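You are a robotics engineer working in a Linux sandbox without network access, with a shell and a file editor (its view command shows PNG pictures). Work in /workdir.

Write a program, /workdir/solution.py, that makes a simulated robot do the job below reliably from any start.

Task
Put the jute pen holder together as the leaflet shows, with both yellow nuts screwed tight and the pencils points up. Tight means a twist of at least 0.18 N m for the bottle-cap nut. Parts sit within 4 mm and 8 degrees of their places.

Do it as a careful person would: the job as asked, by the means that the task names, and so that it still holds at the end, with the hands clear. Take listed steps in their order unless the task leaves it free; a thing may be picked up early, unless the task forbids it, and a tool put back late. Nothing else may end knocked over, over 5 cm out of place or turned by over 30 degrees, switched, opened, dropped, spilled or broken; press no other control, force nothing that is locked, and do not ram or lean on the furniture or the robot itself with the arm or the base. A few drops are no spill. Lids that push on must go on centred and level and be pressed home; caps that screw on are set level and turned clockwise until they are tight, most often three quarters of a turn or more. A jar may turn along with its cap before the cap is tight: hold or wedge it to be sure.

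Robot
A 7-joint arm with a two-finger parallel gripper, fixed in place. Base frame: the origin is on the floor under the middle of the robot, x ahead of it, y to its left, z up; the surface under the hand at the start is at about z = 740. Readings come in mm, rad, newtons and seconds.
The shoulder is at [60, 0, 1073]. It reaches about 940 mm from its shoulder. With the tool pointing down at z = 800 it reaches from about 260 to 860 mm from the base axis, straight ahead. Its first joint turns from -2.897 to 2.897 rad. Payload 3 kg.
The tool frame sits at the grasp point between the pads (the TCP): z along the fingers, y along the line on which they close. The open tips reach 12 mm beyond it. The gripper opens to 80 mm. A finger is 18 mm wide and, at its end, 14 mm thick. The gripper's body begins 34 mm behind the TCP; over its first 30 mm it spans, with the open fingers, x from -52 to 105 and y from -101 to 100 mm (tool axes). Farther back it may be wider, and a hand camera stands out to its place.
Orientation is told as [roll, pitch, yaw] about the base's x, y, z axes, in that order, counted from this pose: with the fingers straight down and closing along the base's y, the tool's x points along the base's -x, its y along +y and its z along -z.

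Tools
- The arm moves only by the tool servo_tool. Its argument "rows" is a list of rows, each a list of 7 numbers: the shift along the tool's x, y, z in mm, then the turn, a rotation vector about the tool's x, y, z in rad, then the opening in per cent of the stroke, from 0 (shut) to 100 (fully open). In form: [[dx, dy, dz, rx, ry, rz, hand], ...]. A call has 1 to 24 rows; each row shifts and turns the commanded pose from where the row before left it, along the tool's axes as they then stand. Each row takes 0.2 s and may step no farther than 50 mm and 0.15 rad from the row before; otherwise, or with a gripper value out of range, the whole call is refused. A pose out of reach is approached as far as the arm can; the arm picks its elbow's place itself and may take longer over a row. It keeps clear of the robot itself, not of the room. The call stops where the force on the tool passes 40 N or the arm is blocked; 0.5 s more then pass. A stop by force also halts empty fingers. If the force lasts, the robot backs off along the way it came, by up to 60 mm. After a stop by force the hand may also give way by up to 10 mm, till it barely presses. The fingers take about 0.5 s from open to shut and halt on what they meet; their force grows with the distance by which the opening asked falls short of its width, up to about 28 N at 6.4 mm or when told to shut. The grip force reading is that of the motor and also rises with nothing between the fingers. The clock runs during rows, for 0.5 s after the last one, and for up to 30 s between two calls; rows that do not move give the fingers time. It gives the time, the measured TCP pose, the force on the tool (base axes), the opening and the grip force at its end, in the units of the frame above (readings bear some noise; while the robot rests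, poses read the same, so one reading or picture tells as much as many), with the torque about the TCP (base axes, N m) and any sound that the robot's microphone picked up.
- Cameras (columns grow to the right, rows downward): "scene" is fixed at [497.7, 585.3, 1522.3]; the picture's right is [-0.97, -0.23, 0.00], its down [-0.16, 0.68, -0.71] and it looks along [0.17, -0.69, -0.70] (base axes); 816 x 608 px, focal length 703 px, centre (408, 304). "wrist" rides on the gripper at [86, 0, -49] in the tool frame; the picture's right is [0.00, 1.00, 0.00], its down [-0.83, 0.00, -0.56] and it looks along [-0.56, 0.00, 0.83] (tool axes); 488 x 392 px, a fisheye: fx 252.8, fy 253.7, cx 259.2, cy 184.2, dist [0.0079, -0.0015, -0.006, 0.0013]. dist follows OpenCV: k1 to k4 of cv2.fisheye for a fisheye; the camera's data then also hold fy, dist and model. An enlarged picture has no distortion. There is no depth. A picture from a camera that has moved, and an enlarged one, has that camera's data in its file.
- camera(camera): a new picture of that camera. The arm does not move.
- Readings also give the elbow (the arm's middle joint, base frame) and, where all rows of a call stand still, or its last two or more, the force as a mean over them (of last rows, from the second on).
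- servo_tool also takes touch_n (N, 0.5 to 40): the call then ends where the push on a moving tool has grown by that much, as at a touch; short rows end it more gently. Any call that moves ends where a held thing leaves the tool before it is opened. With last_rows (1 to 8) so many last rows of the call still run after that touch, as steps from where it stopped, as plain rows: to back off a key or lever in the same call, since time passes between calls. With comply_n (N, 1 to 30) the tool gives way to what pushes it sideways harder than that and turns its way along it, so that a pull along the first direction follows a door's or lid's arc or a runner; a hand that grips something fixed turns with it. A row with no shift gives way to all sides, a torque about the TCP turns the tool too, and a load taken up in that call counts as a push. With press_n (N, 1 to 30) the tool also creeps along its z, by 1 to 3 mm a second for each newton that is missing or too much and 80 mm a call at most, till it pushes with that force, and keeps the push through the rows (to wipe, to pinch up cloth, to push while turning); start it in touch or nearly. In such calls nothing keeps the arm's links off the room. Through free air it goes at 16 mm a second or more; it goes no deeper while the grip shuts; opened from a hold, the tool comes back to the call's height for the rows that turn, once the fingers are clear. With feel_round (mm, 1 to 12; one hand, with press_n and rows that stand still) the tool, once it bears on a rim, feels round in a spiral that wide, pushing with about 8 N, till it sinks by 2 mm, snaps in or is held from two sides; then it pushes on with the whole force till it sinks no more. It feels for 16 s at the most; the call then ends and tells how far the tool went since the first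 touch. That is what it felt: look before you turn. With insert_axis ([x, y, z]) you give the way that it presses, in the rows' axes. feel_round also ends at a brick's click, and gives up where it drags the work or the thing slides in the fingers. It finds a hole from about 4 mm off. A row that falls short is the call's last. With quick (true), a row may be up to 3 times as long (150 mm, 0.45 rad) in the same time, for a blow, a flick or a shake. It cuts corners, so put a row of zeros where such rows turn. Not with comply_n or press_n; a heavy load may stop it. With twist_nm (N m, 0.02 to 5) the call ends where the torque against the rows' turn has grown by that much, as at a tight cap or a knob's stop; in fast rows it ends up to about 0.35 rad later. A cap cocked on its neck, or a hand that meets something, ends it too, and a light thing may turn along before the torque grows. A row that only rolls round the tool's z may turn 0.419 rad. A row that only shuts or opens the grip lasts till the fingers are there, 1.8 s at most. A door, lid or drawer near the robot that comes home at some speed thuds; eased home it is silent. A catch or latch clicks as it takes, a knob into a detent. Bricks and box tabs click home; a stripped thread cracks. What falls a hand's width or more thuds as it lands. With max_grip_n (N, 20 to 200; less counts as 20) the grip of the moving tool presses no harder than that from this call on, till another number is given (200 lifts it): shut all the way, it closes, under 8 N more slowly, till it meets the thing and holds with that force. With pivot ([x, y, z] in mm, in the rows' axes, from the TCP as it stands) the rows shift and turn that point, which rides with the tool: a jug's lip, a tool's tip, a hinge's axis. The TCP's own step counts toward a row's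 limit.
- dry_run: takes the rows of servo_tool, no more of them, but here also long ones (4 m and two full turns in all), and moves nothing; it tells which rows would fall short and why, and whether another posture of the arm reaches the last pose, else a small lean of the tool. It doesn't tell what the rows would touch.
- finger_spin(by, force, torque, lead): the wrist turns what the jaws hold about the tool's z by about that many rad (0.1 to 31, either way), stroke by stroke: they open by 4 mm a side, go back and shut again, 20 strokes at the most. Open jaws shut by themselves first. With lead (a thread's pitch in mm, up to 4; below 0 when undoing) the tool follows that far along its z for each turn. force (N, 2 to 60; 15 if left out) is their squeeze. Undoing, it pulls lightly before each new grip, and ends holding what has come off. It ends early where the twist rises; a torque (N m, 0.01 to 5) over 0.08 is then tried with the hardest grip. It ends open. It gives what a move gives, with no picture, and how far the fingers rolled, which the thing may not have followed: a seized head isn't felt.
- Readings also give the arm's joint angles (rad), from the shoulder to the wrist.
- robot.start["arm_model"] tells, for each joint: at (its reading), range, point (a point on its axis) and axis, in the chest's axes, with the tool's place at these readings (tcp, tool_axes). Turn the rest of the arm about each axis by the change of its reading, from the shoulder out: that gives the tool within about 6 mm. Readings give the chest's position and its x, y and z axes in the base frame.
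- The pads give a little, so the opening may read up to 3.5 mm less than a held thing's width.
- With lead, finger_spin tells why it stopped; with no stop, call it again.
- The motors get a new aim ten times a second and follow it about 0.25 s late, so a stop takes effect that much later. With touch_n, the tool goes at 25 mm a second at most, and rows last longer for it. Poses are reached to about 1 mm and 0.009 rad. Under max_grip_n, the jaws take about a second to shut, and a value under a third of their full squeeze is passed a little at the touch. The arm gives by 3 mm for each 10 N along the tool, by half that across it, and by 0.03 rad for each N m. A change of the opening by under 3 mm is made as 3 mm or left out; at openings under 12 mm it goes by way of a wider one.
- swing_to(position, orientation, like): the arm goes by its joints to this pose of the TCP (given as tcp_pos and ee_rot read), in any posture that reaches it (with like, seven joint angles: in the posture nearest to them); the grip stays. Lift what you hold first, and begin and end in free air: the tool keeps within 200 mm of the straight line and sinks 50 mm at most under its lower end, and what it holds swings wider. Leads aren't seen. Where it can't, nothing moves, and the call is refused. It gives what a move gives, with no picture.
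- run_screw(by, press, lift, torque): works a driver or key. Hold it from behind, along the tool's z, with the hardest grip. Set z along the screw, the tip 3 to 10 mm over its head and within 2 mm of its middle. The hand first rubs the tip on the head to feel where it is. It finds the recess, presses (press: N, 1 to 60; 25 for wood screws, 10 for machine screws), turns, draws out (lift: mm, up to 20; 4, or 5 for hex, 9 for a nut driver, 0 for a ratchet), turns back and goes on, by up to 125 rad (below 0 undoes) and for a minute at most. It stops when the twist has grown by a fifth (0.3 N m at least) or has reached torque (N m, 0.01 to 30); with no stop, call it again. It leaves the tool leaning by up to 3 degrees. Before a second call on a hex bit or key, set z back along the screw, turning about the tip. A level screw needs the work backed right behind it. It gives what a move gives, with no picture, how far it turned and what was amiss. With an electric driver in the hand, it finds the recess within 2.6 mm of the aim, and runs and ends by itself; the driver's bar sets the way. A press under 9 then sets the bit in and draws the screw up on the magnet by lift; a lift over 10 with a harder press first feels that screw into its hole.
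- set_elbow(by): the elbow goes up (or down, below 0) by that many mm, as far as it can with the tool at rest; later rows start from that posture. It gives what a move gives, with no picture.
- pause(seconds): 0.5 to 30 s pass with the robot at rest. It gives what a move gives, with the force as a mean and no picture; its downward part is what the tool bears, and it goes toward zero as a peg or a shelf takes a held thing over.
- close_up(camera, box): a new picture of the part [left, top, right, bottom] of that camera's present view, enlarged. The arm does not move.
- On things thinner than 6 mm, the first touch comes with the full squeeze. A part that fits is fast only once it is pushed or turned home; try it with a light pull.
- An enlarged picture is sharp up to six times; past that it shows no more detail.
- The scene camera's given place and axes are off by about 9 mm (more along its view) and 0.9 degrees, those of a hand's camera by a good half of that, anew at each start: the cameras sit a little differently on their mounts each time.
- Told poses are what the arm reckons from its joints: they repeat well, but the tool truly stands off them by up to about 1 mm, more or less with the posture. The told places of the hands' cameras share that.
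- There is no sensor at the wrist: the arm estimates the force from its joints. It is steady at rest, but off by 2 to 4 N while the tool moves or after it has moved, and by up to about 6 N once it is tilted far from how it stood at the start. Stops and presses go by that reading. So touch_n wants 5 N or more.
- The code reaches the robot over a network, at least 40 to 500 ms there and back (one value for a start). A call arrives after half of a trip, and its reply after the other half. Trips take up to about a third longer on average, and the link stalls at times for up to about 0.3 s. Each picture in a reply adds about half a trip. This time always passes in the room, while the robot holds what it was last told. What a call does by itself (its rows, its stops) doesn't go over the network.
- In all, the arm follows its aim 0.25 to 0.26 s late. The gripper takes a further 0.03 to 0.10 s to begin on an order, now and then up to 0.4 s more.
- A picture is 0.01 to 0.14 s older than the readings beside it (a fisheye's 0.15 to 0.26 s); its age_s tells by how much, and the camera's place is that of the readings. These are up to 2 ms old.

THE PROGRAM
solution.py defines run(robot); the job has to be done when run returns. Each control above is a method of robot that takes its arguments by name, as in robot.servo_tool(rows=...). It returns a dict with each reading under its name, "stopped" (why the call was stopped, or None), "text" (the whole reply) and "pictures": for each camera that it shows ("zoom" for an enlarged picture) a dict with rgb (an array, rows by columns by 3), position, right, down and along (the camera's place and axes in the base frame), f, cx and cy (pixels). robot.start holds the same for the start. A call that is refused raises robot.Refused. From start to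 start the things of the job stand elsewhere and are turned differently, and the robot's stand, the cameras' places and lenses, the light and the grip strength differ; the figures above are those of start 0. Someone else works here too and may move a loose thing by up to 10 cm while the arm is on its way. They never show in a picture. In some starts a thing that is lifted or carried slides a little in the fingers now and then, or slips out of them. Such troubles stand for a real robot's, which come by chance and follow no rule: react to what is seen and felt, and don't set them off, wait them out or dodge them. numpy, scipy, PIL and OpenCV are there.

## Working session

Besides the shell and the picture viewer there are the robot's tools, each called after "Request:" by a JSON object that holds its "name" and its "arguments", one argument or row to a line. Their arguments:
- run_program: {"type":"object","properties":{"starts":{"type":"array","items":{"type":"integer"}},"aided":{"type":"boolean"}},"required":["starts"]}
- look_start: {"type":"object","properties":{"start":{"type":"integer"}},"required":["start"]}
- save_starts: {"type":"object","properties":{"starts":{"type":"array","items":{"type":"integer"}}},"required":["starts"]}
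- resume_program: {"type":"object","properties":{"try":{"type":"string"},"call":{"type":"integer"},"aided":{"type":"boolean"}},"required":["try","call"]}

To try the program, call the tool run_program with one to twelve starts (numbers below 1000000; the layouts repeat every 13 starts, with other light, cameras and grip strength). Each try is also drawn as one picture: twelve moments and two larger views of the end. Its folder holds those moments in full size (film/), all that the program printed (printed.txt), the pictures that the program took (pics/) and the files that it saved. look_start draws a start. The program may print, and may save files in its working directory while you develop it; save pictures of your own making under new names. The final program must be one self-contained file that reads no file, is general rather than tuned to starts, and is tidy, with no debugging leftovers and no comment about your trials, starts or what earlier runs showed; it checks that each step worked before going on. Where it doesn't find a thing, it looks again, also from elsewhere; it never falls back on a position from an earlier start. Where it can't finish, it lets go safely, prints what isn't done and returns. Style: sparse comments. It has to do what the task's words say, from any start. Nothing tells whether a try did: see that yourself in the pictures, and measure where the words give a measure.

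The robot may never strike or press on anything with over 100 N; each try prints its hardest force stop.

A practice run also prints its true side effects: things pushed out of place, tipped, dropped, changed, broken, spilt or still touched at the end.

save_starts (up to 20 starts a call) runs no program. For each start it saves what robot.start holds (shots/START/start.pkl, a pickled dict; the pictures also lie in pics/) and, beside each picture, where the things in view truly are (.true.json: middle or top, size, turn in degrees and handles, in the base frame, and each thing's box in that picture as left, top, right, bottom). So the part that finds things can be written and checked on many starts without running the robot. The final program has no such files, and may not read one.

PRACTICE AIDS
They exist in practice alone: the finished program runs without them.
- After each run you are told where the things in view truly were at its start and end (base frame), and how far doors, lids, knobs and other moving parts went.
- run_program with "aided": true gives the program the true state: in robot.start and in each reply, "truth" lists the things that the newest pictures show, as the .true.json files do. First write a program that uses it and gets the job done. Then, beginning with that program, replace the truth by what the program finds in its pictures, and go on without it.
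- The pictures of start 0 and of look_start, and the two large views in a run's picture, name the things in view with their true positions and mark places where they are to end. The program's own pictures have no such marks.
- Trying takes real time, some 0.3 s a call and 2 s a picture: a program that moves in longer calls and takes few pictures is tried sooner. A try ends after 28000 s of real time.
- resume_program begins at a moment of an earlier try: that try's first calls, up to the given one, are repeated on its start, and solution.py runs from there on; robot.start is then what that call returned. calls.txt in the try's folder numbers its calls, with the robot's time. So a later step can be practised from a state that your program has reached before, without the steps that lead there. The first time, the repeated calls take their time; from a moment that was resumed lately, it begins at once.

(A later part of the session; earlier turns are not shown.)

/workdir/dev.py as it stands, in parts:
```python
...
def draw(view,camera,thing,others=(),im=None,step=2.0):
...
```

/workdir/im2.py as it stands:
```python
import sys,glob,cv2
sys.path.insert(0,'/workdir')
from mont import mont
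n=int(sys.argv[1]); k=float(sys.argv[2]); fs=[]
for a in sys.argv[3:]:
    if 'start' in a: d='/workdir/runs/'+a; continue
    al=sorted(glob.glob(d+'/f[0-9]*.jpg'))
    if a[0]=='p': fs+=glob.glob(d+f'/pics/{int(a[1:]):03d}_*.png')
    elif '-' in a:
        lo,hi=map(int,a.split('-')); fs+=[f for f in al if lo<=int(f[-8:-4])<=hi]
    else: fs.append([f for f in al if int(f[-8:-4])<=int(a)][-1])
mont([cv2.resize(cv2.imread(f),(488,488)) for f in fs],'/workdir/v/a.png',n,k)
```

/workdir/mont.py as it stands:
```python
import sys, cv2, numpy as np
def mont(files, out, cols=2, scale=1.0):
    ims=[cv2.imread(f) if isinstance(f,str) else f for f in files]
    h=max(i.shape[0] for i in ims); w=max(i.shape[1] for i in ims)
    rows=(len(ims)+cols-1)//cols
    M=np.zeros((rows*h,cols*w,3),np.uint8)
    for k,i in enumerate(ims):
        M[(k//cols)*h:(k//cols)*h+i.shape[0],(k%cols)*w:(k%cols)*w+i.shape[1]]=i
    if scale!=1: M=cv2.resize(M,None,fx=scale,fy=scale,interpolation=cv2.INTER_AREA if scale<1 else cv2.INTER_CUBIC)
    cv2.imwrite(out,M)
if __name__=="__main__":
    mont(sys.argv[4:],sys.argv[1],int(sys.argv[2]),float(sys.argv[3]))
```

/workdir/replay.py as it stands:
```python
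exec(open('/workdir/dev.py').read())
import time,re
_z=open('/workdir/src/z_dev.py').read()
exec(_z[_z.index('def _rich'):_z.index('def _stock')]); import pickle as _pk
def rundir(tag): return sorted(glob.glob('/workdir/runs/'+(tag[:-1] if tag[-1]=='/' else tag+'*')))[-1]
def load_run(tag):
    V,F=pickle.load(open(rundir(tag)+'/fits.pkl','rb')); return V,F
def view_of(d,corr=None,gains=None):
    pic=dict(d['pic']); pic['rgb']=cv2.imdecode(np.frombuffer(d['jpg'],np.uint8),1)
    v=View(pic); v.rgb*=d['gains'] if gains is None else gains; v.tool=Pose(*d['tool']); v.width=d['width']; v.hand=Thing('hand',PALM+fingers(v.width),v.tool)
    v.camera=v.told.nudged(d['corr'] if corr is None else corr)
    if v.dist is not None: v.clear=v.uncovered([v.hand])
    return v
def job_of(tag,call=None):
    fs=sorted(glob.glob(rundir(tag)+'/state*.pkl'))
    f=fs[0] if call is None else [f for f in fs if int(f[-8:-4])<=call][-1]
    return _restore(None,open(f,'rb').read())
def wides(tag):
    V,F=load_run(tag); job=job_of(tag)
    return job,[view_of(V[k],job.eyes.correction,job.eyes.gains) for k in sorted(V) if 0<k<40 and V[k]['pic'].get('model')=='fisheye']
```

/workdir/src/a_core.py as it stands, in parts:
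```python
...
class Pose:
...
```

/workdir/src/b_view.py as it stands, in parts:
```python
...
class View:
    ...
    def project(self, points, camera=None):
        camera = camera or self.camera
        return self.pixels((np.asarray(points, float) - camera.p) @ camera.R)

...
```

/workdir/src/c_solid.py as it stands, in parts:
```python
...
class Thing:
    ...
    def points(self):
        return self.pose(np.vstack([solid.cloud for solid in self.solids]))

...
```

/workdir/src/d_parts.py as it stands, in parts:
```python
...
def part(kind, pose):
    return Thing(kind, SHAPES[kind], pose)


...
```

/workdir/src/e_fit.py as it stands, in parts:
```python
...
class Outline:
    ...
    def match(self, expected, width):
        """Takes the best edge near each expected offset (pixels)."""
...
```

```bash
cd /workdir && awk '{n=substr($0,2,4)+0} n>=615 && n<=690' runs/023_start57/log.txt | grep -v "fit base" | cut -c1-200 | head -120; python im2.py 4 .8 023_start57 630-668
```

```text
[ 615 1200.5]     fit red pencil     sh 0.74 d [-0.21 -0.22  0.9 ] deg [ 0.1  0.8 -0. ] 0.1s
[ 615 1200.5]         truth err [ 0.63 -1.01 -0.6 ] tilt 1 mine 0.8
[ 615 1200.5]   traced True
[ 615 1200.5] === STEP fit the yellow pencil [  0. -41.  20.]
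[ 615 1200.5] STATE yellow pencil
[ 615 1200.5]   plan c0.0+0.5 w7 at [ 0.  0. 72.] tilt 54 pick hd 0 roll 0 op 21 rm 3.1 slack 79
[ 624 1217.2]     fit yellow pencil  sh 0.63 d [7.31 0.7  0.14] deg [-0.   0.  -4.8] 0.1s
[ 624 1217.2]     fit yellow pencil  sh 0.62 d [ 1.49 -5.64  0.16] deg [-0.   0.  -4.8] 0.1s
[ 624 1217.2]     fit yellow pencil  sh 0.99 d [ 0.96 -3.08  0.34] deg [-0.   0.  -4.7] 0.1s
[ 624 1217.2]         truth err [-0.48 -0.34 -0.77] tilt 93 mine 90.0
[ 624 1217.2]     fit yellow pencil  sh 0.86 d [ 0.2  -5.2   0.35] deg [-0.   0.  -4.8] 0.1s
[ 624 1217.2]     fit yellow pencil  sh 0.71 d [ 1.04 -6.02  0.2 ] deg [-0.   0.  -4.8] 0.1s
[ 624 1217.2]     fit yellow pencil  sh 0.67 d [ 2.48 -1.79  0.21] deg [-0.   0.  -4.8] 0.1s
[ 624 1217.2]         truth err [ 6.04  5.1  -0.8 ] tilt 93 mine 90.0
[ 624 1217.2] === STEP fit the yellow pencil [  0. -41.  20.]
[ 624 1217.2] STATE yellow pencil
[ 624 1217.2]   plan c1.0+0.4 w7 at [-3.  0. 72.] tilt 54 pick hd -5 roll 6 op 21 rm 3.6 slack 101
[ 626 1221.5]     fit yellow pencil  sh 1.00 d [0.63 0.48 0.25] deg [-0.   0.  -0.1] 0.1s
[ 626 1221.5]         truth err [ 0.15  0.14 -0.52] tilt 93 mine 90.0
[ 626 1221.5]     fit yellow pencil  sh 0.66 d [4.09 3.28 0.05] deg [ 0.  -0.  -0.1] 0.1s
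[ 626 1221.5]     fit yellow pencil  sh 0.74 d [0.07 0.04 0.14] deg [-0.   0.  -0.1] 0.0s
[ 626 1221.5]     fit yellow pencil  sh 0.85 d [9.86 8.13 0.18] deg [-0.   0.  -0.1] 0.1s
[ 626 1221.5]     fit yellow pencil  sh 0.85 d [-0.9  -0.82  0.19] deg [-0.   0.  -0.1] 0.1s
[ 626 1221.5]     fit yellow pencil  sh 0.60 d [2.92 2.4  0.11] deg [-0.   0.  -0.1] 0.0s
[ 626 1221.5]         truth err [-3.32 -2.74 -0.56] tilt 93 mine 90.0
[ 628 1226.6]       move ok err [0.54 0.02 0.33] mrad [0. 2. 9.] F [2.1, -0.4, -0.1] touch
[ 629 1228.0]       grip (-7,) -> 6.3 40.1 F [1.1, 2.1, -0.1]
[ 631 1231.0]   taken width 6.3
[ 631 1231.0]   put seat [  0. -41.  20.] c0.1 hd 132 op 15 rm 15.8 lift 0
[ 633 1233.2] REFUSED swing_to it found no way there; nothing moved
[ 637 1242.2]     fit yellow pencil  sh 0.71 d [-0.    0.17 -0.32] deg [-0.1  0.   0. ] 0.1s
[ 637 1242.2]         truth err [ 0.88 -0.43 -0.6 ] tilt 3 mine 0.4
[ 637 1242.2]     fit yellow pencil  sh 0.67 d [0.74 0.18 0.25] deg [-0.   2.2  0.1] 0.1s
[ 637 1242.2]         truth err [ 1.46 -0.45 -0.16] tilt 3 mine 2.0
[ 637 1242.2]         truth err [ 0.4   0.19 -0.16] tilt 0 mine 0.0
[ 639 1245.5]     fit yellow pencil  sh 0.65 d [-0.   -0.   -0.11] deg [-0.2  0.  -0. ] 0.1s
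[ 639 1245.5]         truth err [ 0.86 -0.03 -0.76] tilt 3 mine 0.1
[ 639 1245.5]     fit yellow pencil  sh 0.71 d [-1.63  0.09  0.54] deg [-0.   2.6  0. ] 0.1s
[ 639 1245.5]         truth err [-0.96  0.2  -0.26] tilt 3 mine 2.6
[ 639 1245.5]         truth err [-0.26 -0.37 -0.14] tilt 0 mine 0.1
[ 639 1245.5]   sight (46, 'base') foot 60.9 offset [-0.67 -0.57 -0.  ]
[ 642 1251.5]       move STOP err [-0.19  0.01  5.62] mrad [ 1. -2.  3.] F [0.8, -2.3, 0.1] touch
[ 644 1253.3]     fit yellow pencil  sh 0.65 d [-0.   -0.03 -0.02] deg [-0.  0. -0.] 0.1s
[ 644 1253.3]         truth err [ 0.45  0.07 -1.67] tilt 3 mine 0.1
[ 644 1253.3]     fit yellow pencil  sh 0.67 d [-1.6   0.05  1.4 ] deg [0.1 2.4 0. ] 0.1s
[ 644 1253.3]         truth err [-1.33  0.28 -0.38] tilt 3 mine 2.3
[ 644 1253.3]         truth err [-0.08 -0.26 -0.2 ] tilt 0 mine 0.1
[ 644 1253.3]   sight (46, 'base') foot 54.9 offset [-0.5  -0.46 -0.  ]
[ 647 1259.4]       move STOP err [ 0.52 -0.59  5.9 ] mrad [ 0. -1.  3.] F [1.2, -2.3, 2.5] touch
[ 649 1261.2]     fit yellow pencil  sh 0.63 d [-0.    0.01  0.09] deg [-0.  0.  0.] 0.1s
[ 649 1261.2]         truth err [ 0.75 -0.27 -0.69] tilt 3 mine 0.1
[ 649 1261.2]     fit yellow pencil  sh 0.65 d [-1.14  0.19  1.45] deg [0.6 2.9 0.1] 0.1s
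[ 649 1261.2]         truth err [-0.6   0.06  0.51] tilt 3 mine 2.8
[ 649 1261.2]         truth err [-0.25 -0.34 -0.11] tilt 0 mine 0.1
[ 649 1261.2]   sight (46, 'base') foot 54.8 offset [-0.66 -0.54 -0.  ]
[ 652 1267.3]       move STOP err [-0.21  0.42  5.7 ] mrad [ 0.  1. -8.] F [0.9, -3.2, 1.9] touch
[ 654 1269.1]     fit yellow pencil  sh 0.62 d [-0.   -0.02 -0.12] deg [ 0.  0. -0.] 0.1s
[ 654 1269.1]         truth err [ 0.38  0.17 -1.1 ] tilt 3 mine 0.1
[ 654 1269.1]     fit yellow pencil  sh 0.65 d [-1.63  0.17  1.56] deg [0.6 3.1 0.1] 0.1s
[ 654 1269.1]         truth err [-1.48  0.55  0.41] tilt 3 mine 3.1
[ 654 1269.1]         truth err [-0.06 -0.31 -0.13] tilt 0 mine 0.1
[ 654 1269.1]   sight (46, 'base') foot 54.7 offset [-0.46 -0.5  -0.  ]
[ 657 1274.8]       move STOP err [-0.32 -0.52  5.78] mrad [-0.  1.  3.] F [0.4, -2.4, 0.1] touch
[ 659 1276.6]     fit yellow pencil  sh 0.67 d [-0.    0.02 -0.06] deg [-0.  0.  0.] 0.1s
[ 659 1276.6]         truth err [ 0.25  0.47 -1.57] tilt 3 mine 0.1
[ 659 1276.6]     fit yellow pencil  sh 0.81 d [-2.28  0.16  2.92] deg [0.4 7.1 0.1] 0.1s
[ 659 1276.6]         truth err [-2.6   0.84  1.04] tilt 3 mine 7.1
[ 659 1276.6]         truth err [-0.25 -0.06 -0.19] tilt 0 mine 0.1
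[ 659 1276.6]   sight (46, 'base') foot 58.4 offset [-0.65 -0.24 -0.  ]
[ 662 1282.5]       move STOP err [-0.62 -0.31  8.21] mrad [2. 1. 3.] F [0.1, -3.2, -0.1] touch
[ 664 1284.1]     fit yellow pencil  sh 0.77 d [ 0.    0.03 -0.07] deg [0. 0. 0.] 0.1s
[ 664 1284.1]         truth err [-2.21  0.42  1.11] tilt 4 mine 0.1
[ 664 1284.1]     fit yellow pencil  sh 0.77 d [ 1.73 -0.08  0.67] deg [ 0.1  1.5 -0. ] 0.1s
[ 664 1284.1]         truth err [-0.54  0.2   1.84] tilt 4 mine 1.5
[ 664 1284.1]         truth err [-0.08 -0.17 -0.16] tilt 0 mine 0.1
[ 664 1284.1]   sight (46, 'base') foot 54.7 offset [-0.48 -0.36 -0.  ]
[ 667 1289.9]       move STOP err [-0.33 -0.18  7.84] mrad [2. 0. 3.] F [0.0, -3.8, -0.1] touch
[ 669 1291.5]     fit yellow pencil  sh 0.77 d [ 0.   -0.02  0.7 ] deg [-0. -0. -0.] 0.1s
[ 669 1291.5]         truth err [-2.82  0.2   1.41] tilt 4 mine 0.1
[ 669 1291.5]     fit yellow pencil  sh 0.78 d [ 0.42 -0.03  0.62] deg [ 0.   0.1 -0. ] 0.1s
[ 669 1291.5]         truth err [-2.4   0.16  1.33] tilt 4 mine 0.2
[ 669 1291.5]         truth err [-0.21 -0.26 -0.09] tilt 0 mine 0.1
[ 669 1291.5]   sight (46, 'base') foot 56.0 offset [-0.61 -0.45 -0.  ]
[ 672 1297.1]       move STOP err [-0.23  0.1   8.53] mrad [ 4.  3. -3.] F [0.2, -3.6, 0.9] touch
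[ 674 1298.7]     fit yellow pencil  sh 0.77 d [-0.   -0.04 -0.45] deg [ 0.1  0.  -0. ] 0.1s
[ 674 1298.7]         truth err [-2.97  0.18  0.49] tilt 3 mine 0.3
[ 674 1298.7]     fit yellow pencil  sh 0.76 d [ 2.08 -0.13 -0.69] deg [ 0.2  0.8 -0. ] 0.1s
[ 674 1298.7]         truth err [-0.93 -0.05  0.25] tilt 3 mine 1.0
[ 674 1298.7]         truth err [-0.28 -0.19 -0.35] tilt 0 mine 0.1
[ 674 1298.7]   sight (46, 'base') foot 54.3 offset [-0.69 -0.38 -0.  ]
[ 677 1304.5]       move STOP err [0.   0.09 7.78] mrad [ 2. -1. -2.] F [0.3, -4.7, 1.2] touch
[ 679 1306.1]     fit yellow pencil  sh 0.76 d [ 0.    0.03 -0.89] deg [-0.1  0.   0. ] 0.1s
[ 679 1306.1]         truth err [-1.76  0.62  0.65] tilt 4 mine 0.1
[ 679 1306.1]     fit yellow pencil  sh 0.78 d [ 2.55 -0.12 -0.3 ] deg [ 0.1  2.2 -0. ] 0.1s
[ 679 1306.1]         truth err [0.7  0.3  1.22] tilt 4 mine 2.1
[ 679 1306.1]         truth err [ 0.12 -0.12 -0.16] tilt 0 mine 0.1
[ 679 1306.1]   sight (46, 'base') foot 54.2 offset [-0.28 -0.31 -0.  ]
[ 682 1312.1]       move STOP err [ 0.01 -0.28  7.39] mrad [-1.  2. -1.] F [0.5, -3.3, -0.3] touch
[ 683 1313.7] !!! SETBACK the yellow pencil does not pass the base
[ 684 1317.3]       move ok err [-0.12 -0.45  0.59] mrad [0. 0. 0.] F [0.7, -3.3, 0.6] touch
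[ 684 1317.3] === STEP fit the yellow pencil [  0. -41.  20.]
[ 684 1317.3] STATE yellow pencil
[ 684 1317.3]   put seat [  0. -41.  20.] c0.1 hd 138 op 15 rm 13.5 lift 0
[ 688 1321.9]     fit yellow pencil  sh 0.69 d [ 0.   -0.28  0.45] deg [ 0.1 -0.  -0. ] 0.1s
[ 688 1321.9]         truth err [-2.68 -0.54  0.83] tilt 3 mine 0.1
[ 688 1321.9]     fit yellow pencil  sh 0.72 d [ 4.53 -0.18 -0.95] deg [ 0.1 -3.  -0. ] 0.1s
[ 688 1321.9]         truth err [ 1.99 -0.28 -0.54] tilt 3 mine 3.0
[ 688 1321.9]         truth err [-0.17 -0.1  -0.09] tilt 0 mine 0.0
[ 690 1325.1]     fit yellow pencil  sh 0.77 d [0.   0.26 0.34] deg [-0.2 -0.   0. ] 0.1s
[ 690 1325.1]         truth err [-2.78  0.41  0.55] tilt 3 mine 0.1
[ 690 1325.1]     fit yellow pencil  sh 0.80 d [1.82 0.21 0.1 ] deg [-0.1  0.4  0. ] 0.1s
[ 690 1325.1]         truth err [-0.97  0.42  0.3 ] tilt 3 mine 0.4
[ 690 1325.1]         truth err [-0.24 -0.13 -0.11] tilt 0 mine 0.1
[ 690 1325.1]   sight (46, 'base') foot 61.1 offset [-0.06 -0.02 -0.  ]
```

View /workdir/v/a.png

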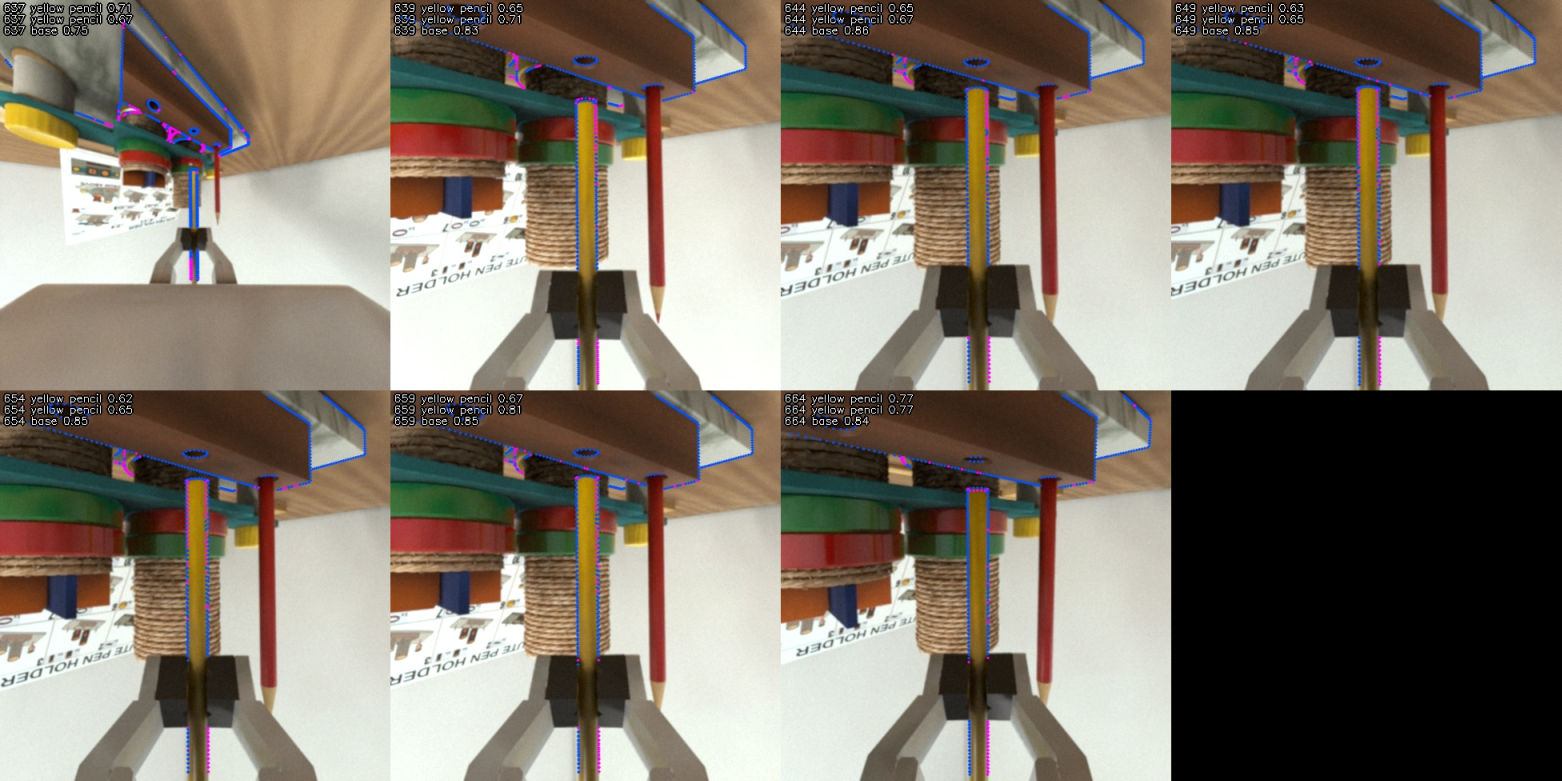

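```bash
cd /workdir && awk '{n=substr($0,2,4)+0} n>=566 && n<=655' runs/023_start63/log.txt | grep -v "fit base" | grep -v "tilt 0 mine 0.[01]$" | cut -c1-170 | head -130; python im2.py 4 .8 023_start63 566 577 579 584 619 622 640 655
```

```text
[ 572 1067.5]     fit yellow pencil  sh 0.91 d [-0.26  0.03  0.24] deg [-0.  0. -0.] 0.1s
[ 572 1067.5]         truth err [ 0.04 -0.49 -0.12] tilt 90 mine 90.0
[ 572 1067.5]     fit yellow pencil  sh 0.75 d [-0.83 -7.23  0.04] deg [ 0. -0. -0.] 0.1s
[ 572 1067.5]         truth err [ 0.6   6.21 -0.32] tilt 90 mine 90.0
[ 572 1067.5]     fit yellow pencil  sh 0.72 d [-0.29 -0.27  0.07] deg [-0.   0.  -0.1] 0.1s
[ 572 1067.5]     fit yellow pencil  sh 0.73 d [0.29 6.63 0.05] deg [ 0.  -0.  -0.1] 0.1s
[ 572 1067.5]         truth err [ 1.12 12.6  -0.21] tilt 90 mine 90.0
[ 572 1067.5]     fit yellow pencil  sh 0.85 d [-0.43 -2.    0.2 ] deg [-0.   0.  -0.1] 0.1s
[ 572 1067.5]     fit yellow pencil  sh 0.62 d [ 0.58 10.33 -0.05] deg [ 0.  -0.  -0.1] 0.1s
[ 572 1067.5]         truth err [ 0.28  2.34 -0.31] tilt 90 mine 90.0
[ 574 1072.7]       move ok err [-0.22  0.03  0.49] mrad [-3.  0. -0.] F [-0.4, 1.0, 3.8] touch
[ 575 1074.0]       grip (-7,) -> 6.2 43.6 F [2.3, 0.4, 3.3]
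[ 577 1077.1]   taken width 6.2
[ 577 1077.1]   put seat [  0. -41.  20.] c0.1 hd 144 op 15 rm 12.9 lift 0
[ 579 1079.3] REFUSED swing_to it found no way there; nothing moved
[ 583 1088.1]     fit yellow pencil  sh 0.77 d [ 0.   -0.05  0.09] deg [-0.4 -0.  -0. ] 0.1s
[ 583 1088.1]         truth err [ 0.13 -0.13  0.53] tilt 0 mine 0.5
[ 583 1088.1]     fit yellow pencil  sh 0.79 d [ 1.32 -0.01 -1.21] deg [-0.3 -1.6 -0. ] 0.1s
[ 583 1088.1]         truth err [ 1.08  0.95 -0.75] tilt 0 mine 1.9
[ 585 1091.3]     fit yellow pencil  sh 0.70 d [-0.   -0.1   0.18] deg [ 0.1  0.  -0. ] 0.1s
[ 585 1091.3]     fit yellow pencil  sh 0.91 d [5.02 0.07 1.29] deg [-0.2  8.2  0. ] 0.1s
[ 585 1091.3]         truth err [2.84 2.89 1.04] tilt 0 mine 8.2
[ 585 1091.3]   sight (46, 'base') foot 63.6 offset [-0.    0.12 -0.  ]
[ 588 1097.0]       move STOP err [-0.27  0.21  8.65] mrad [ 1. -4. -4.] F [0.4, 1.8, 3.4] touch
[ 590 1098.6]     fit yellow pencil  sh 0.87 d [-0.    0.04  0.03] deg [ 0. -0.  0.] 0.1s
[ 590 1098.6]         truth err [2.77 2.95 1.81] tilt 8 mine 0.2
[ 590 1098.6]   sight (46, 'base') foot 54.6 offset [-0.04 -0.01  0.  ]
[ 593 1103.7]       move STOP err [-0.07 -0.4   8.48] mrad [-0.  5. -2.] F [0.6, 0.5, 5.1] touch
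[ 595 1105.2]     fit yellow pencil  sh 0.89 d [0.   0.01 0.04] deg [ 0. -0.  0.] 0.1s
[ 595 1105.2]         truth err [2.66 3.05 2.02] tilt 8 mine 0.4
[ 595 1105.2]   sight (46, 'base') foot 55.0 offset [ 0.04 -0.08 -0.  ]
[ 598 1110.7]       move STOP err [0.17 0.41 8.72] mrad [ 9. -3.  2.] F [-1.6, -4.4, 7.3] touch
[ 600 1112.2]     fit yellow pencil  sh 0.87 d [ 0.   -0.   -0.09] deg [ 0. -0.  0.] 0.1s
[ 600 1112.2]         truth err [2.28 2.49 1.96] tilt 8 mine 0.3
[ 600 1112.2]   sight (46, 'base') foot 54.8 offset [ 0.11 -0.18  0.  ]
[ 603 1117.4]       move STOP err [0.65 0.1  8.43] mrad [2. 2. 1.] F [0.8, -2.2, 3.2] touch
[ 605 1119.0]     fit yellow pencil  sh 0.91 d [ 0.    0.02 -0.01] deg [ 0. -0.  0.] 0.1s
[ 605 1119.0]         truth err [3.08 2.52 1.51] tilt 8 mine 0.3
[ 605 1119.0]   sight (46, 'base') foot 54.3 offset [0.12 0.01 0.  ]
[ 608 1124.2]       move STOP err [0.69 0.2  8.62] mrad [ 3.  2. -6.] F [0.3, -0.8, 2.7] touch
[ 610 1125.8]     fit yellow pencil  sh 0.84 d [ 0.   -0.    0.54] deg [ 0. -0.  0.] 0.1s
[ 610 1125.8]         truth err [2.56 2.57 1.75] tilt 8 mine 0.3
[ 610 1125.8]     fit yellow pencil  sh 0.86 d [0.56 0.05 0.07] deg [ 0.1 -0.9  0. ] 0.1s
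[ 610 1125.8]         truth err [2.92 3.04 1.35] tilt 8 mine 1.0
[ 610 1125.8]   sight (46, 'base') foot 55.8 offset [-0.03 -0.19 -0.  ]
[ 613 1131.2]       move STOP err [-0.21  0.24  9.17] mrad [-2. -5.  2.] F [-1.3, -1.0, 3.8] touch
[ 615 1132.8]     fit yellow pencil  sh 0.84 d [-0.   -0.01  0.2 ] deg [-0. -0. -0.] 0.1s
[ 615 1132.8]         truth err [3.11 2.83 2.83] tilt 8 mine 0.3
[ 615 1132.8]     fit yellow pencil  sh 0.86 d [-0.07 -0.02 -0.3 ] deg [-0.  -0.1 -0. ] 0.1s
[ 615 1132.8]         truth err [3.07 2.77 2.34] tilt 8 mine 0.3
[ 615 1132.8]   sight (46, 'base') foot 54.8 offset [ 0.21 -0.07  0.  ]
[ 618 1138.0]       move STOP err [-0.18  0.25  9.27] mrad [ 2.  1. -6.] F [0.1, 0.3, 2.2] touch
[ 620 1139.6]     fit yellow pencil  sh 0.88 d [ 0.   -0.    0.14] deg [ 0. -0. -0.] 0.1s
[ 620 1139.6]         truth err [2.96 2.68 3.08] tilt 7 mine 0.3
[ 620 1139.6]   sight (46, 'base') foot 54.9 offset [ 0.19 -0.17  0.  ]
[ 623 1145.7]       move ok err [-0.13 -0.39  0.11] mrad [1. 2. 3.] F [1.4, -0.1, 2.1] touch
[ 624 1145.7]     fit yellow pencil  sh 0.78 d [-0.   -0.02  0.01] deg [ 0.  0. -0.] 0.1s
[ 624 1145.7]         truth err [2.38 2.27 2.25] tilt 7 mine 0.2
[ 624 1145.7]     fit yellow pencil  sh 0.78 d [-0.56 -0.06  0.03] deg [ 0.   0.2 -0. ] 0.1s
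[ 624 1145.7]         truth err [2.03 1.82 2.25] tilt 7 mine 0.3
[ 624 1145.7]   passed foot 39.1
[ 625 1147.8]       move STOP err [0.1  0.2  8.41] mrad [ 1. -1. -2.] F [1.7, -0.1, 2.2] touch
[ 626 1149.0]       move STOP err [ 0.    0.1  13.23] mrad [-1.  1.  2.] F [1.0, -0.4, 3.3] touch
[ 627 1150.3]       move STOP err [0.1  0.   8.02] mrad [ 1.  1. -0.] F [1.1, -0.6, 3.0] touch
[ 628 1151.7]       move STOP err [ 0.1  -0.1  12.92] mrad [0. 0. 0.] F [0.9, -0.1, 3.2] touch
[ 629 1152.9]       move STOP err [0.3  0.1  7.52] mrad [0. 0. 0.] F [1.1, -1.2, 2.4] touch
[ 630 1154.4]       move STOP err [ 0.   -0.1  12.52] mrad [-1. -1. -2.] F [2.2, -0.6, 2.8] touch
[ 631 1155.6]       move STOP err [0.1  0.1  7.42] mrad [ 1. -1.  2.] F [2.4, 0.0, 2.4] touch
[ 632 1157.0]       move STOP err [ 0.3  -0.1  11.84] mrad [0. 0. 0.] F [1.4, -0.6, 2.3] touch
[ 632 1157.0] !!! SETBACK the yellow pencil sticks on its way down
[ 632 1157.0]       at [518.1 248.6 840.9] q [-0.09  0.36  0.48  2.47  2.62  0.7  -3.1 ]
[ 633 1160.4]       move ok err [-0.96  0.23  0.04] mrad [-1.  1. -0.] F [2.1, -0.6, 0.5] touch
[ 633 1160.4] === STEP fit the yellow pencil [  0. -41.  20.]
[ 633 1160.4] STATE yellow pencil
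[ 633 1160.4]   put seat [  0. -41.  20.] c0.1 hd 150 op 15 rm 11.8 lift 0
[ 637 1164.9]     fit yellow pencil  sh 0.79 d [0.   0.17 0.26] deg [-0. -0.  0.] 0.1s
[ 637 1164.9]         truth err [2.09 3.29 2.58] tilt 7 mine 0.5
[ 637 1164.9]     fit yellow pencil  sh 0.92 d [1.25 0.23 5.2 ] deg [ 0.2 -4.1  0.2] 0.1s
[ 637 1164.9]         truth err [2.88 4.38 7.91] tilt 7 mine 4.5
[ 639 1168.3]     fit yellow pencil  sh 0.82 d [-0.   -0.03 -0.3 ] deg [ 0.2  0.  -0. ] 0.1s
[ 639 1168.3]         truth err [3.11 4.26 7.78] tilt 2 mine 0.4
[ 639 1168.3]     fit yellow pencil  sh 0.86 d [-1.77 -0.21 -0.67] deg [-0.2  3.1 -0.2] 0.1s
[ 639 1168.3]         truth err [2.3  2.88 7.03] tilt 2 mine 3.2
[ 639 1168.3]   sight (46, 'base') foot 60.8 offset [ 0.   -0.19 -0.  ]
[ 642 1174.7]       move ok err [-0.37  0.    0.52] mrad [-4.  0. -3.] F [0.3, 0.4, 2.8] touch
[ 643 1174.7]     fit yellow pencil  sh 0.74 d [-0.   -0.14  0.02] deg [-0.1  0.  -0. ] 0.1s
[ 643 1174.7]         truth err [3.31 4.76 7.66] tilt 5 mine 0.2
[ 643 1174.7]     fit yellow pencil  sh 0.78 d [-2.43 -0.25  0.11] deg [-0.3  0.7 -0.2] 0.1s
[ 643 1174.7]         truth err [1.97 2.79 7.66] tilt 5 mine 0.9
[ 643 1174.7]   passed foot 39.5
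[ 644 1176.6]       move STOP err [-0.1  -0.3  10.91] mrad [ 2. -1.  2.] F [1.6, 1.6, 3.4] touch
[ 645 1178.2]       move STOP err [ 0.2   0.5  14.62] mrad [-6.  4.  0.] F [2.2, 0.3, 4.0] touch
[ 646 1179.4]       move STOP err [0.   0.   9.36] mrad [-2.  1. -2.] F [1.8, -0.4, 3.0] touch
[ 647 1180.9]       move STOP err [ 0.    0.   14.24] mrad [0. 0. 0.] F [1.9, -0.4, 3.1] touch
[ 648 1182.2]       move STOP err [0.2  0.2  8.74] mrad [0. 0. 0.] F [1.7, -0.6, 3.0] touch
[ 649 1183.8]       move STOP err [ 0.    0.   13.84] mrad [ 2. -1. -1.] F [1.3, -0.4, 2.8] touch
[ 650 1185.1]       move STOP err [0.   0.1  8.66] mrad [-1.  1.  3.] F [0.8, -0.8, 2.2] touch
[ 651 1186.6]       move STOP err [ 0.    0.   13.55] mrad [-1.  1. -2.] F [1.6, -0.8, 3.0] touch
[ 651 1186.6]   lowered foot 32.5 F [1.6, -0.8, 3.0]
[ 652 1187.8]       grip (15,) -> 15.4 0.0 F [0.6, -0.9, 2.7]
[ 655 1191.6]     fit yellow pencil  sh 0.85 d [-1.36 -1.12  1.37] deg [ 1.6 -1.9  0. ] 0.1s
[ 655 1191.6]         truth err [-0.88 -2.23 -0.5 ] tilt 1 mine 2.5
[ 655 1191.6]   traced True
[ 655 1191.6] === STEP fit the blue pencil [ 42. -41.  20.]
[ 655 1191.6] STATE blue pencil
[ 655 1191.6]   plan c0.0+0.4 w7 at [ 0.  0. 72.] tilt 54 pick hd 2 roll 0 op 21 rm 3.3 slack 236
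```

View /workdir/v/a.png

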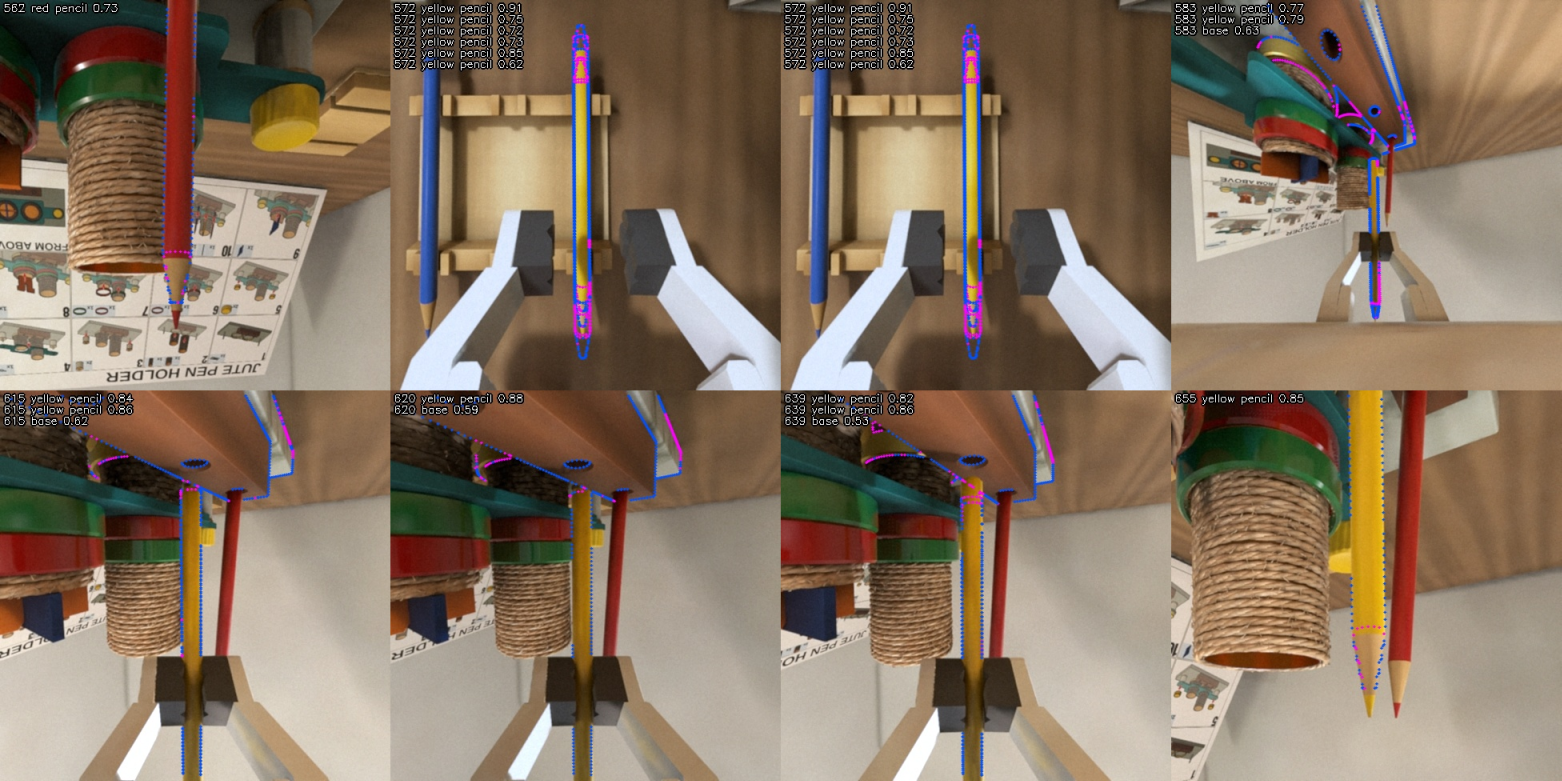

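```bash
cd /workdir && awk '{n=substr($0,2,4)+0} n>=277 && n<=343' runs/023_start55/log.txt | grep -v "fit base" | cut -c1-170 | head -50
```

```text
[ 281  540.3]     fit nut            sh 0.92 d [ 1.18 -0.57 -0.13] deg [ 0. -0.  0.] 0.0s
[ 281  540.3]         truth err [ 0.7  -0.78 -0.88] tilt 0 mine 0.0
[ 283  545.1]       move ok err [-0.36  0.07 -0.34] mrad [1. 4. 0.] F [-0.8, 2.3, 2.2] touch
[ 284  546.5]       grip (16,) -> 29.0 33.1 F [-0.7, 2.3, 2.2]
[ 286  549.6]   taken width 29.0
[ 286  549.6]   put seat [-105.   16.   60.] c0.3 hd 60 op 38 rm 6.5 lift 0
[ 292  560.2]     fit nut            sh 0.57 d [ 0.    0.   -0.17] deg [-0. -0.  0.] 0.1s
[ 292  560.2]         truth err [-0.34 -0.35 -1.15] tilt 0 mine 0.1
[ 292  560.2]     fit nut            sh 0.82 d [ 5.47  0.2  -2.67] deg [-0.2  4.2  0. ] 0.1s
[ 292  560.2]         truth err [ 4.22 -2.58 -3.63] tilt 0 mine 4.3
[ 292  560.2]         truth err [ 0.07 -0.73 -0.8 ] tilt 0 mine 0.0
[ 294  563.5]     fit nut            sh 0.64 d [ 0.    0.06 -0.22] deg [-0.1 -0.   0. ] 0.1s
[ 294  563.5]         truth err [ 4.33 -2.49 -3.69] tilt 4 mine 0.2
[ 294  563.5]     fit nut            sh 0.67 d [ 3.07 -0.1  -0.85] deg [ 0.2 -1.3 -0.1] 0.1s
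[ 294  563.5]         truth err [ 7.13 -4.13 -4.2 ] tilt 4 mine 1.5
[ 294  563.5]         truth err [ 0.21 -0.84 -1.26] tilt 0 mine 0.0
[ 294  563.5]   sight (66, 'base') foot 81.0 offset [ 0.13 -0.11 -0.  ]
[ 297  569.8]       move STOP err [-0.09 -0.02  2.4 ] mrad [2. 0. 2.] F [-0.5, 0.7, 0.1] touch
[ 299  571.6]     fit nut            sh 0.68 d [0.   0.01 0.02] deg [-0.1 -0.   0. ] 0.1s
[ 299  571.6]         truth err [ 4.39 -3.06 -2.85] tilt 4 mine 0.1
[ 299  571.6]     fit nut            sh 0.70 d [ 2.51 -0.11 -0.5 ] deg [ 0.3 -1.1 -0.1] 0.1s
[ 299  571.6]         truth err [ 6.69 -4.39 -3.26] tilt 4 mine 1.3
[ 299  571.6]         truth err [ 0.08 -0.75 -1.35] tilt 0 mine 0.0
[ 299  571.6]   sight (66, 'base') foot 75.0 offset [ 0.02 -0.03 -0.  ]
[ 302  577.5]       move ok err [ 0.09 -0.11  2.72] mrad [ 1. -2. -5.] F [1.6, 2.0, 4.1] touch
[ 304  579.3]     fit nut            sh 0.62 d [-0.    0.05 -0.02] deg [-0.1 -0.   0. ] 0.1s
[ 304  579.3]         truth err [ 5.14 -2.6  -3.29] tilt 4 mine 0.1
[ 304  579.3]     fit nut            sh 0.70 d [ 2.74 -0.13 -0.57] deg [ 0.4 -1.3 -0.1] 0.1s
[ 304  579.3]         truth err [ 7.63 -4.11 -3.71] tilt 4 mine 1.4
[ 304  579.3]         truth err [ 0.14 -0.78 -1.35] tilt 0 mine 0.0
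[ 304  579.3]   sight (66, 'base') foot 74.4 offset [ 0.07 -0.05 -0.  ]
[ 307  585.2]       move STOP err [-0.28 -0.31  2.59] mrad [-4. -1.  2.] F [-0.4, -1.1, 0.7] touch
[ 309  587.0]     fit nut            sh 0.60 d [0.   0.05 0.01] deg [-0. -0.  0.] 0.1s
[ 309  587.0]         truth err [ 4.3  -3.26 -2.73] tilt 4 mine 0.1
[ 309  587.0]     fit nut            sh 0.70 d [ 2.56 -0.2  -0.51] deg [ 0.4 -1.1 -0.2] 0.1s
[ 309  587.0]         truth err [ 6.59 -4.72 -3.13] tilt 4 mine 1.3
[ 309  587.0]         truth err [ 0.12 -1.02 -1.18] tilt 0 mine 0.0
[ 309  587.0]   sight (66, 'base') foot 74.6 offset [ 0.07 -0.3   0.  ]
[ 312  593.0]       move STOP err [-0.14 -0.37  2.5 ] mrad [-4. -1.  3.] F [0.1, 1.0, -0.1] touch
[ 314  594.8]     fit nut            sh 0.62 d [ 0.   -0.01 -0.01] deg [-0.1 -0.  -0. ] 0.1s
[ 314  594.8]         truth err [ 4.49 -2.87 -2.97] tilt 4 mine 0.2
[ 314  594.8]     fit nut            sh 0.70 d [ 2.65 -0.22 -0.53] deg [ 0.5 -1.2 -0.2] 0.1s
[ 314  594.8]         truth err [ 6.89 -4.34 -3.37] tilt 4 mine 1.3
[ 314  594.8]         truth err [ 0.01 -0.78 -1.27] tilt 0 mine 0.0
[ 314  594.8]   sight (66, 'base') foot 74.6 offset [-0.04 -0.05 -0.  ]
[ 317  600.7]       move ok err [ 0.79 -0.25  1.99] mrad [-4. -2.  2.] F [1.9, 0.0, 4.4] touch
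[ 319  602.5]     fit nut            sh 0.62 d [ 0.    0.01 -0.01] deg [-0.1 -0.   0. ] 0.0s
[ 319  602.5]         truth err [ 5.19 -2.38 -2.9 ] tilt 4 mine 0.2
[ 319  602.5]     fit nut            sh 0.71 d [ 2.49 -0.23 -0.51] deg [ 0.5 -1.  -0.2] 0.1s
[ 319  602.5]         truth err [ 7.41 -3.79 -3.3 ] tilt 4 mine 1.1
```

```bash
cd /workdir && cat > t_free.py <<'E'
import glob,re,numpy as np
num=lambda s:np.array([float(x) for x in re.findall(r'-?\d+\.?\d*',s)])
for f in sorted(glob.glob('runs/0[12]*/log.txt')):
    if int(f[5:8])<15: continue
    held=None; groups={}
    for l in open(f):
        if not l.startswith('['): continue
        c=int(l[1:5]); b=l[14:].strip()
        if b.startswith('put seat'): held=True
        if b.startswith('lowered') or b.startswith('SEARCH'): held=False
        if '=== STEP' in b and ' the ' in b: kind=b.split(' the ')[1].split(' [')[0]
        if held and b.startswith('fit '):
            k=b[4:].split(' sh ')[0].strip(); last=None
            if k==kind: last=dict(sh=float(b.split(' sh ')[1][:4]),d=num(b.split(' d ')[1])[:6]); groups.setdefault((c,k),[]).append(last)
        elif held and b.startswith('truth err') and last is not None: last['e']=num(b)
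    for (c,k),g in groups.items():
        best=g[0]
        for o in g[1:]:
            if o['sh']>best['sh']+.12: best=o
        if best is not g[0] or abs(g[0]['d'][2])>1.6 or abs(g[0]['d'][4])>2: print(f[5:-8],c,k,*[f"| {o['sh']} {o['d'][[0,2,4]]} err {np.linalg.norm(o['e'][:3]) if 'e' in o else -1:.1f} t{o['e'][3] if 'e' in o else ''}" for o in ([g[0]] if best is g[0] else [g[0],best])])
E
python t_free.py
```

```text
017_start0 75 short can | 0.81 [0.02 1.66 1.1 ] err 0.5 t0.0
017_start0 718 red pencil | 0.8 [ 0.13  1.53 -2.1 ] err 1.4 t0.0
017_start0 758 yellow pencil | 0.88 [ 0.15 -2.1   1.7 ] err 1.3 t1.0
017_start0 788 blue pencil | 0.77 [-0.76  1.78 -0.7 ] err 1.0 t0.0
017_start0 790 blue pencil | 0.87 [ 0.81 -1.99  1.2 ] err 1.1 t0.0
018_start1 554 blue divider | 0.69 [ 0.01  0.52 -0.  ] err 1.4 t1.0 | 0.86 [ 0.78 -0.28 -0.3 ] err 0.6 t1.0
018_start4 534 red bangle | 0.55 [ 0.   -0.02 -0.  ] err 0.9 t0.0 | 0.71 [-0.89  0.   -0.3 ] err 1.5 t0.0
018_start7 148 reel | 0.33 [0.   1.93 0.  ] err 4.0 t8.0 | 0.67 [5.83 0.84 7.6 ] err 1.2 t8.0
019_start41 144 reel | 0.7 [ 0.01 -2.29 -0.  ] err 2.3 t2.0
019_start41 500 red bangle | 0.44 [0.   0.03 0.  ] err 1.5 t0.0 | 0.59 [-1.9   0.25 -0.  ] err 3.2 t0.0
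019_start42 188 yoke | 0.75 [ 1.31 -1.07 -5.1 ] err 2.8 t5.0
019_start43 466 green bangle | 0.44 [-0.    0.04 -0.  ] err 1.7 t0.0 | 0.57 [ 1.34 -1.89 -1.4 ] err 2.3 t0.0
019_start43 539 red bangle | 0.41 [ 0.   -0.16 -0.  ] err 0.7 t0.0 | 0.65 [-0.25  0.74 -0.6 ] err 1.1 t0.0
019_start43 614 blue divider | 0.85 [ 0.01 -4.56 -0.  ] err 1.2 t0.0
019_start44 421 red bangle | 0.83 [-0.01 -2.9  -0.1 ] err 0.6 t0.0
019_start44 508 red bangle | 0.45 [ 0.   -0.05 -0.  ] err 1.0 t0.0 | 0.63 [-0.1  -0.41 -0.8 ] err 0.8 t0.0
019_start44 630 yellow pencil | 0.65 [-0.    0.46  0.  ] err 1.2 t3.0 | 0.79 [-3.56  1.    5.  ] err 2.2 t3.0
019_start46 75 short can | 0.38 [-0.01 -2.83  0.  ] err -1.0 t | 0.51 [ -1.02 -14.2    2.2 ] err 9.6 t0.0
019_start46 77 short can | 0.69 [ 0.   -7.46 -0.  ] err 2.8 t2.0 | 0.98 [ 0.9  -8.47 -2.2 ] err 0.7 t2.0
019_start46 154 reel | 0.5 [-0.   -2.14 -0.  ] err 4.5 t2.0 | 0.92 [-1.39  1.66 -0.6 ] err 0.7 t2.0
019_start47 184 yoke | 0.74 [ 0.83 -0.51 -2.7 ] err 0.7 t2.0
019_start48 73 short can | 0.97 [-0.   -2.65 -0.1 ] err 0.8 t1.0
019_start49 291 nut | 0.59 [-0.    0.04 -0.  ] err -1.0 t | 0.82 [-0.42  0.37 -1.6 ] err -1.0 t
019_start51 177 yoke | 0.03 [ 0.21  3.5  -0.2 ] err -1.0 t
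022_start11 73 nut | 0.56 [-0.   -0.47 -0.  ] err 0.6 t90.0 | 0.99 [ 0.52  0.85 -1.6 ] err 1.2 t90.0
022_start11 159 short can | 0.94 [-0.   -1.63 -0.  ] err 2.0 t90.0
022_start12 72 nut | 0.61 [-0.01  0.61 -0.  ] err -1.0 t | 0.76 [ 0.7   4.64 -1.  ] err -1.0 t
022_start12 132 nut | 0.83 [-0. -0.  0.] err -1.0 t | 0.97 [-0.9   0.79 -0.1 ] err -1.0 t
022_start12 163 yoke | 0.77 [ 0.35 -0.33  2.5 ] err 0.3 t3.0
022_start12 201 yoke | 0.79 [ 0.4  -0.17  3.8 ] err 1.5 t4.0
022_start6 73 nut | 0.64 [0.03 4.23 0.  ] err 4.3 t90.0
022_start8 94 nut | 0.81 [-0.01  2.39 -0.  ] err -1.0 t
023_start52 72 short can | 0.8 [ 0.01  0.06 -0.  ] err 2.1 t1.0 | 0.93 [ 1.63 -0.57  1.3 ] err 1.7 t1.0
023_start52 458 red bangle | 0.56 [ 0.    0.08 -0.1 ] err 0.7 t1.0 | 0.72 [ 0.16 -0.3  -0.8 ] err 0.9 t1.0
023_start55 292 nut | 0.57 [ 0.   -0.17 -0.  ] err 1.2 t0.0 | 0.82 [ 5.47 -2.67  4.2 ] err 6.1 t0.0
023_start55 338 nut | 0.49 [-0.   -0.06 -0.  ] err 6.4 t4.0 | 0.65 [ 1.76 -0.21 -0.2 ] err 8.0 t4.0
023_start55 557 blue divider | 0.72 [ 0.02  0.92 -0.1 ] err 0.4 t0.0 | 0.91 [ 0.77 -0.47  0.1 ] err 1.6 t0.0
023_start56 286 nut | 0.59 [-0.    0.59 -0.  ] err 0.7 t0.0 | 0.86 [-0.69  1.08 -1.5 ] err 1.2 t0.0
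023_start56 292 nut | 0.5 [-0.   -0.38 -0.  ] err 1.0 t0.0 | 0.64 [-0.86  0.12 -0.5 ] err 1.8 t0.0
023_start56 586 blue divider | 0.42 [-0.   -0.02  0.  ] err 0.2 t1.0 | 0.55 [-0.73 -0.66 -0.4 ] err 9.0 t1.0
023_start56 588 blue divider | 0.29 [ 0.   0.1 -0. ] err 8.6 t1.0 | 0.65 [ 0.22  2.25 -0.1 ] err 1.2 t1.0
023_start57 603 red pencil | 0.52 [ 0.   -0.03 -0.  ] err 0.7 t0.0 | 0.66 [ 7.01 -1.61 -3.6 ] err 6.3 t0.0
023_start57 605 red pencil | 0.46 [-0.   -1.36  0.  ] err 7.0 t4.0 | 0.72 [-5.02  1.74  4.1 ] err 1.8 t4.0
023_start57 659 yellow pencil | 0.67 [-0.   -0.06  0.  ] err 1.7 t3.0 | 0.81 [-2.28  2.92  7.1 ] err 2.9 t3.0
023_start62 97 tall can | 0.78 [ 0.02  0.38 -0.1 ] err 0.9 t1.0 | 0.94 [2.01 0.23 0.8 ] err 0.7 t1.0
023_start62 213 nut | 0.61 [-0.   -0.36  0.  ] err 0.7 t0.0 | 0.8 [ 3.21 -1.92  3.5 ] err 3.0 t0.0
023_start62 331 nut | 0.61 [-0.    0.57 -0.  ] err -1.0 t | 0.76 [ 0.06  0.27 -1.8 ] err -1.0 t
023_start62 562 orange divider | 0.84 [ 0.   -2.04 -0.  ] err 4.2 t0.0
023_start63 217 nut | 0.65 [ 0.  -0.1 -0. ] err -1.0 t | 0.88 [ 0.97 -1.08  0.9 ] err -1.0 t
023_start63 585 yellow pencil | 0.7 [-0.    0.18  0.  ] err 0.4 t0.0 | 0.91 [5.02 1.29 8.2 ] err 4.2 t0.0
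023_start63 637 yellow pencil | 0.79 [ 0.    0.26 -0.  ] err 4.7 t7.0 | 0.92 [ 1.25  5.2  -4.1 ] err 9.5 t7.0
```

```bash
cd /workdir && cat > t_x.py <<'E'
exec(open('/workdir/replay.py').read())
ims=[]
for tag,c in (('023_start55',292),('023_start56',286),('023_start62',213),('023_start63',217),('023_start56',586),('023_start57',603),('019_start46',75),('018_start7',148)):
    V,F=load_run(tag+'/'); v=view_of(V[c]); f=[f for f in F if f[0]==c][0]
    th=part(f[1],Pose(*f[2])); oth=[part(k,Pose(p,R)) for k,p,R in f[5]]
    seen,sh=match(th,[v],Pose(*f[3]),f[4],oth,*f[6],**f[7]); print(tag,sh)
    im=draw(v,v.camera,seen,[v.hand,*oth],step=2.5); uv=v.project(seen.points()); lo=np.maximum(uv.min(0)-15,0).astype(int); n=int((uv.max(0)-uv.min(0)).max()+30)
    ims.append(cv2.resize(im[lo[1]:lo[1]+n,lo[0]:lo[0]+n],(400,400)))
mont(ims,'v/a.png',4,1)
E
python t_x.py
```

```text
023_start55 0.5669598579406738
023_start56 0.577282190322876
023_start62 0.6131816506385803
023_start63 0.6396907567977905
023_start56 0.4215315878391266
023_start57 0.5250088572502136
019_start46 0.23458749055862427
018_start7 0.3622781038284302
```

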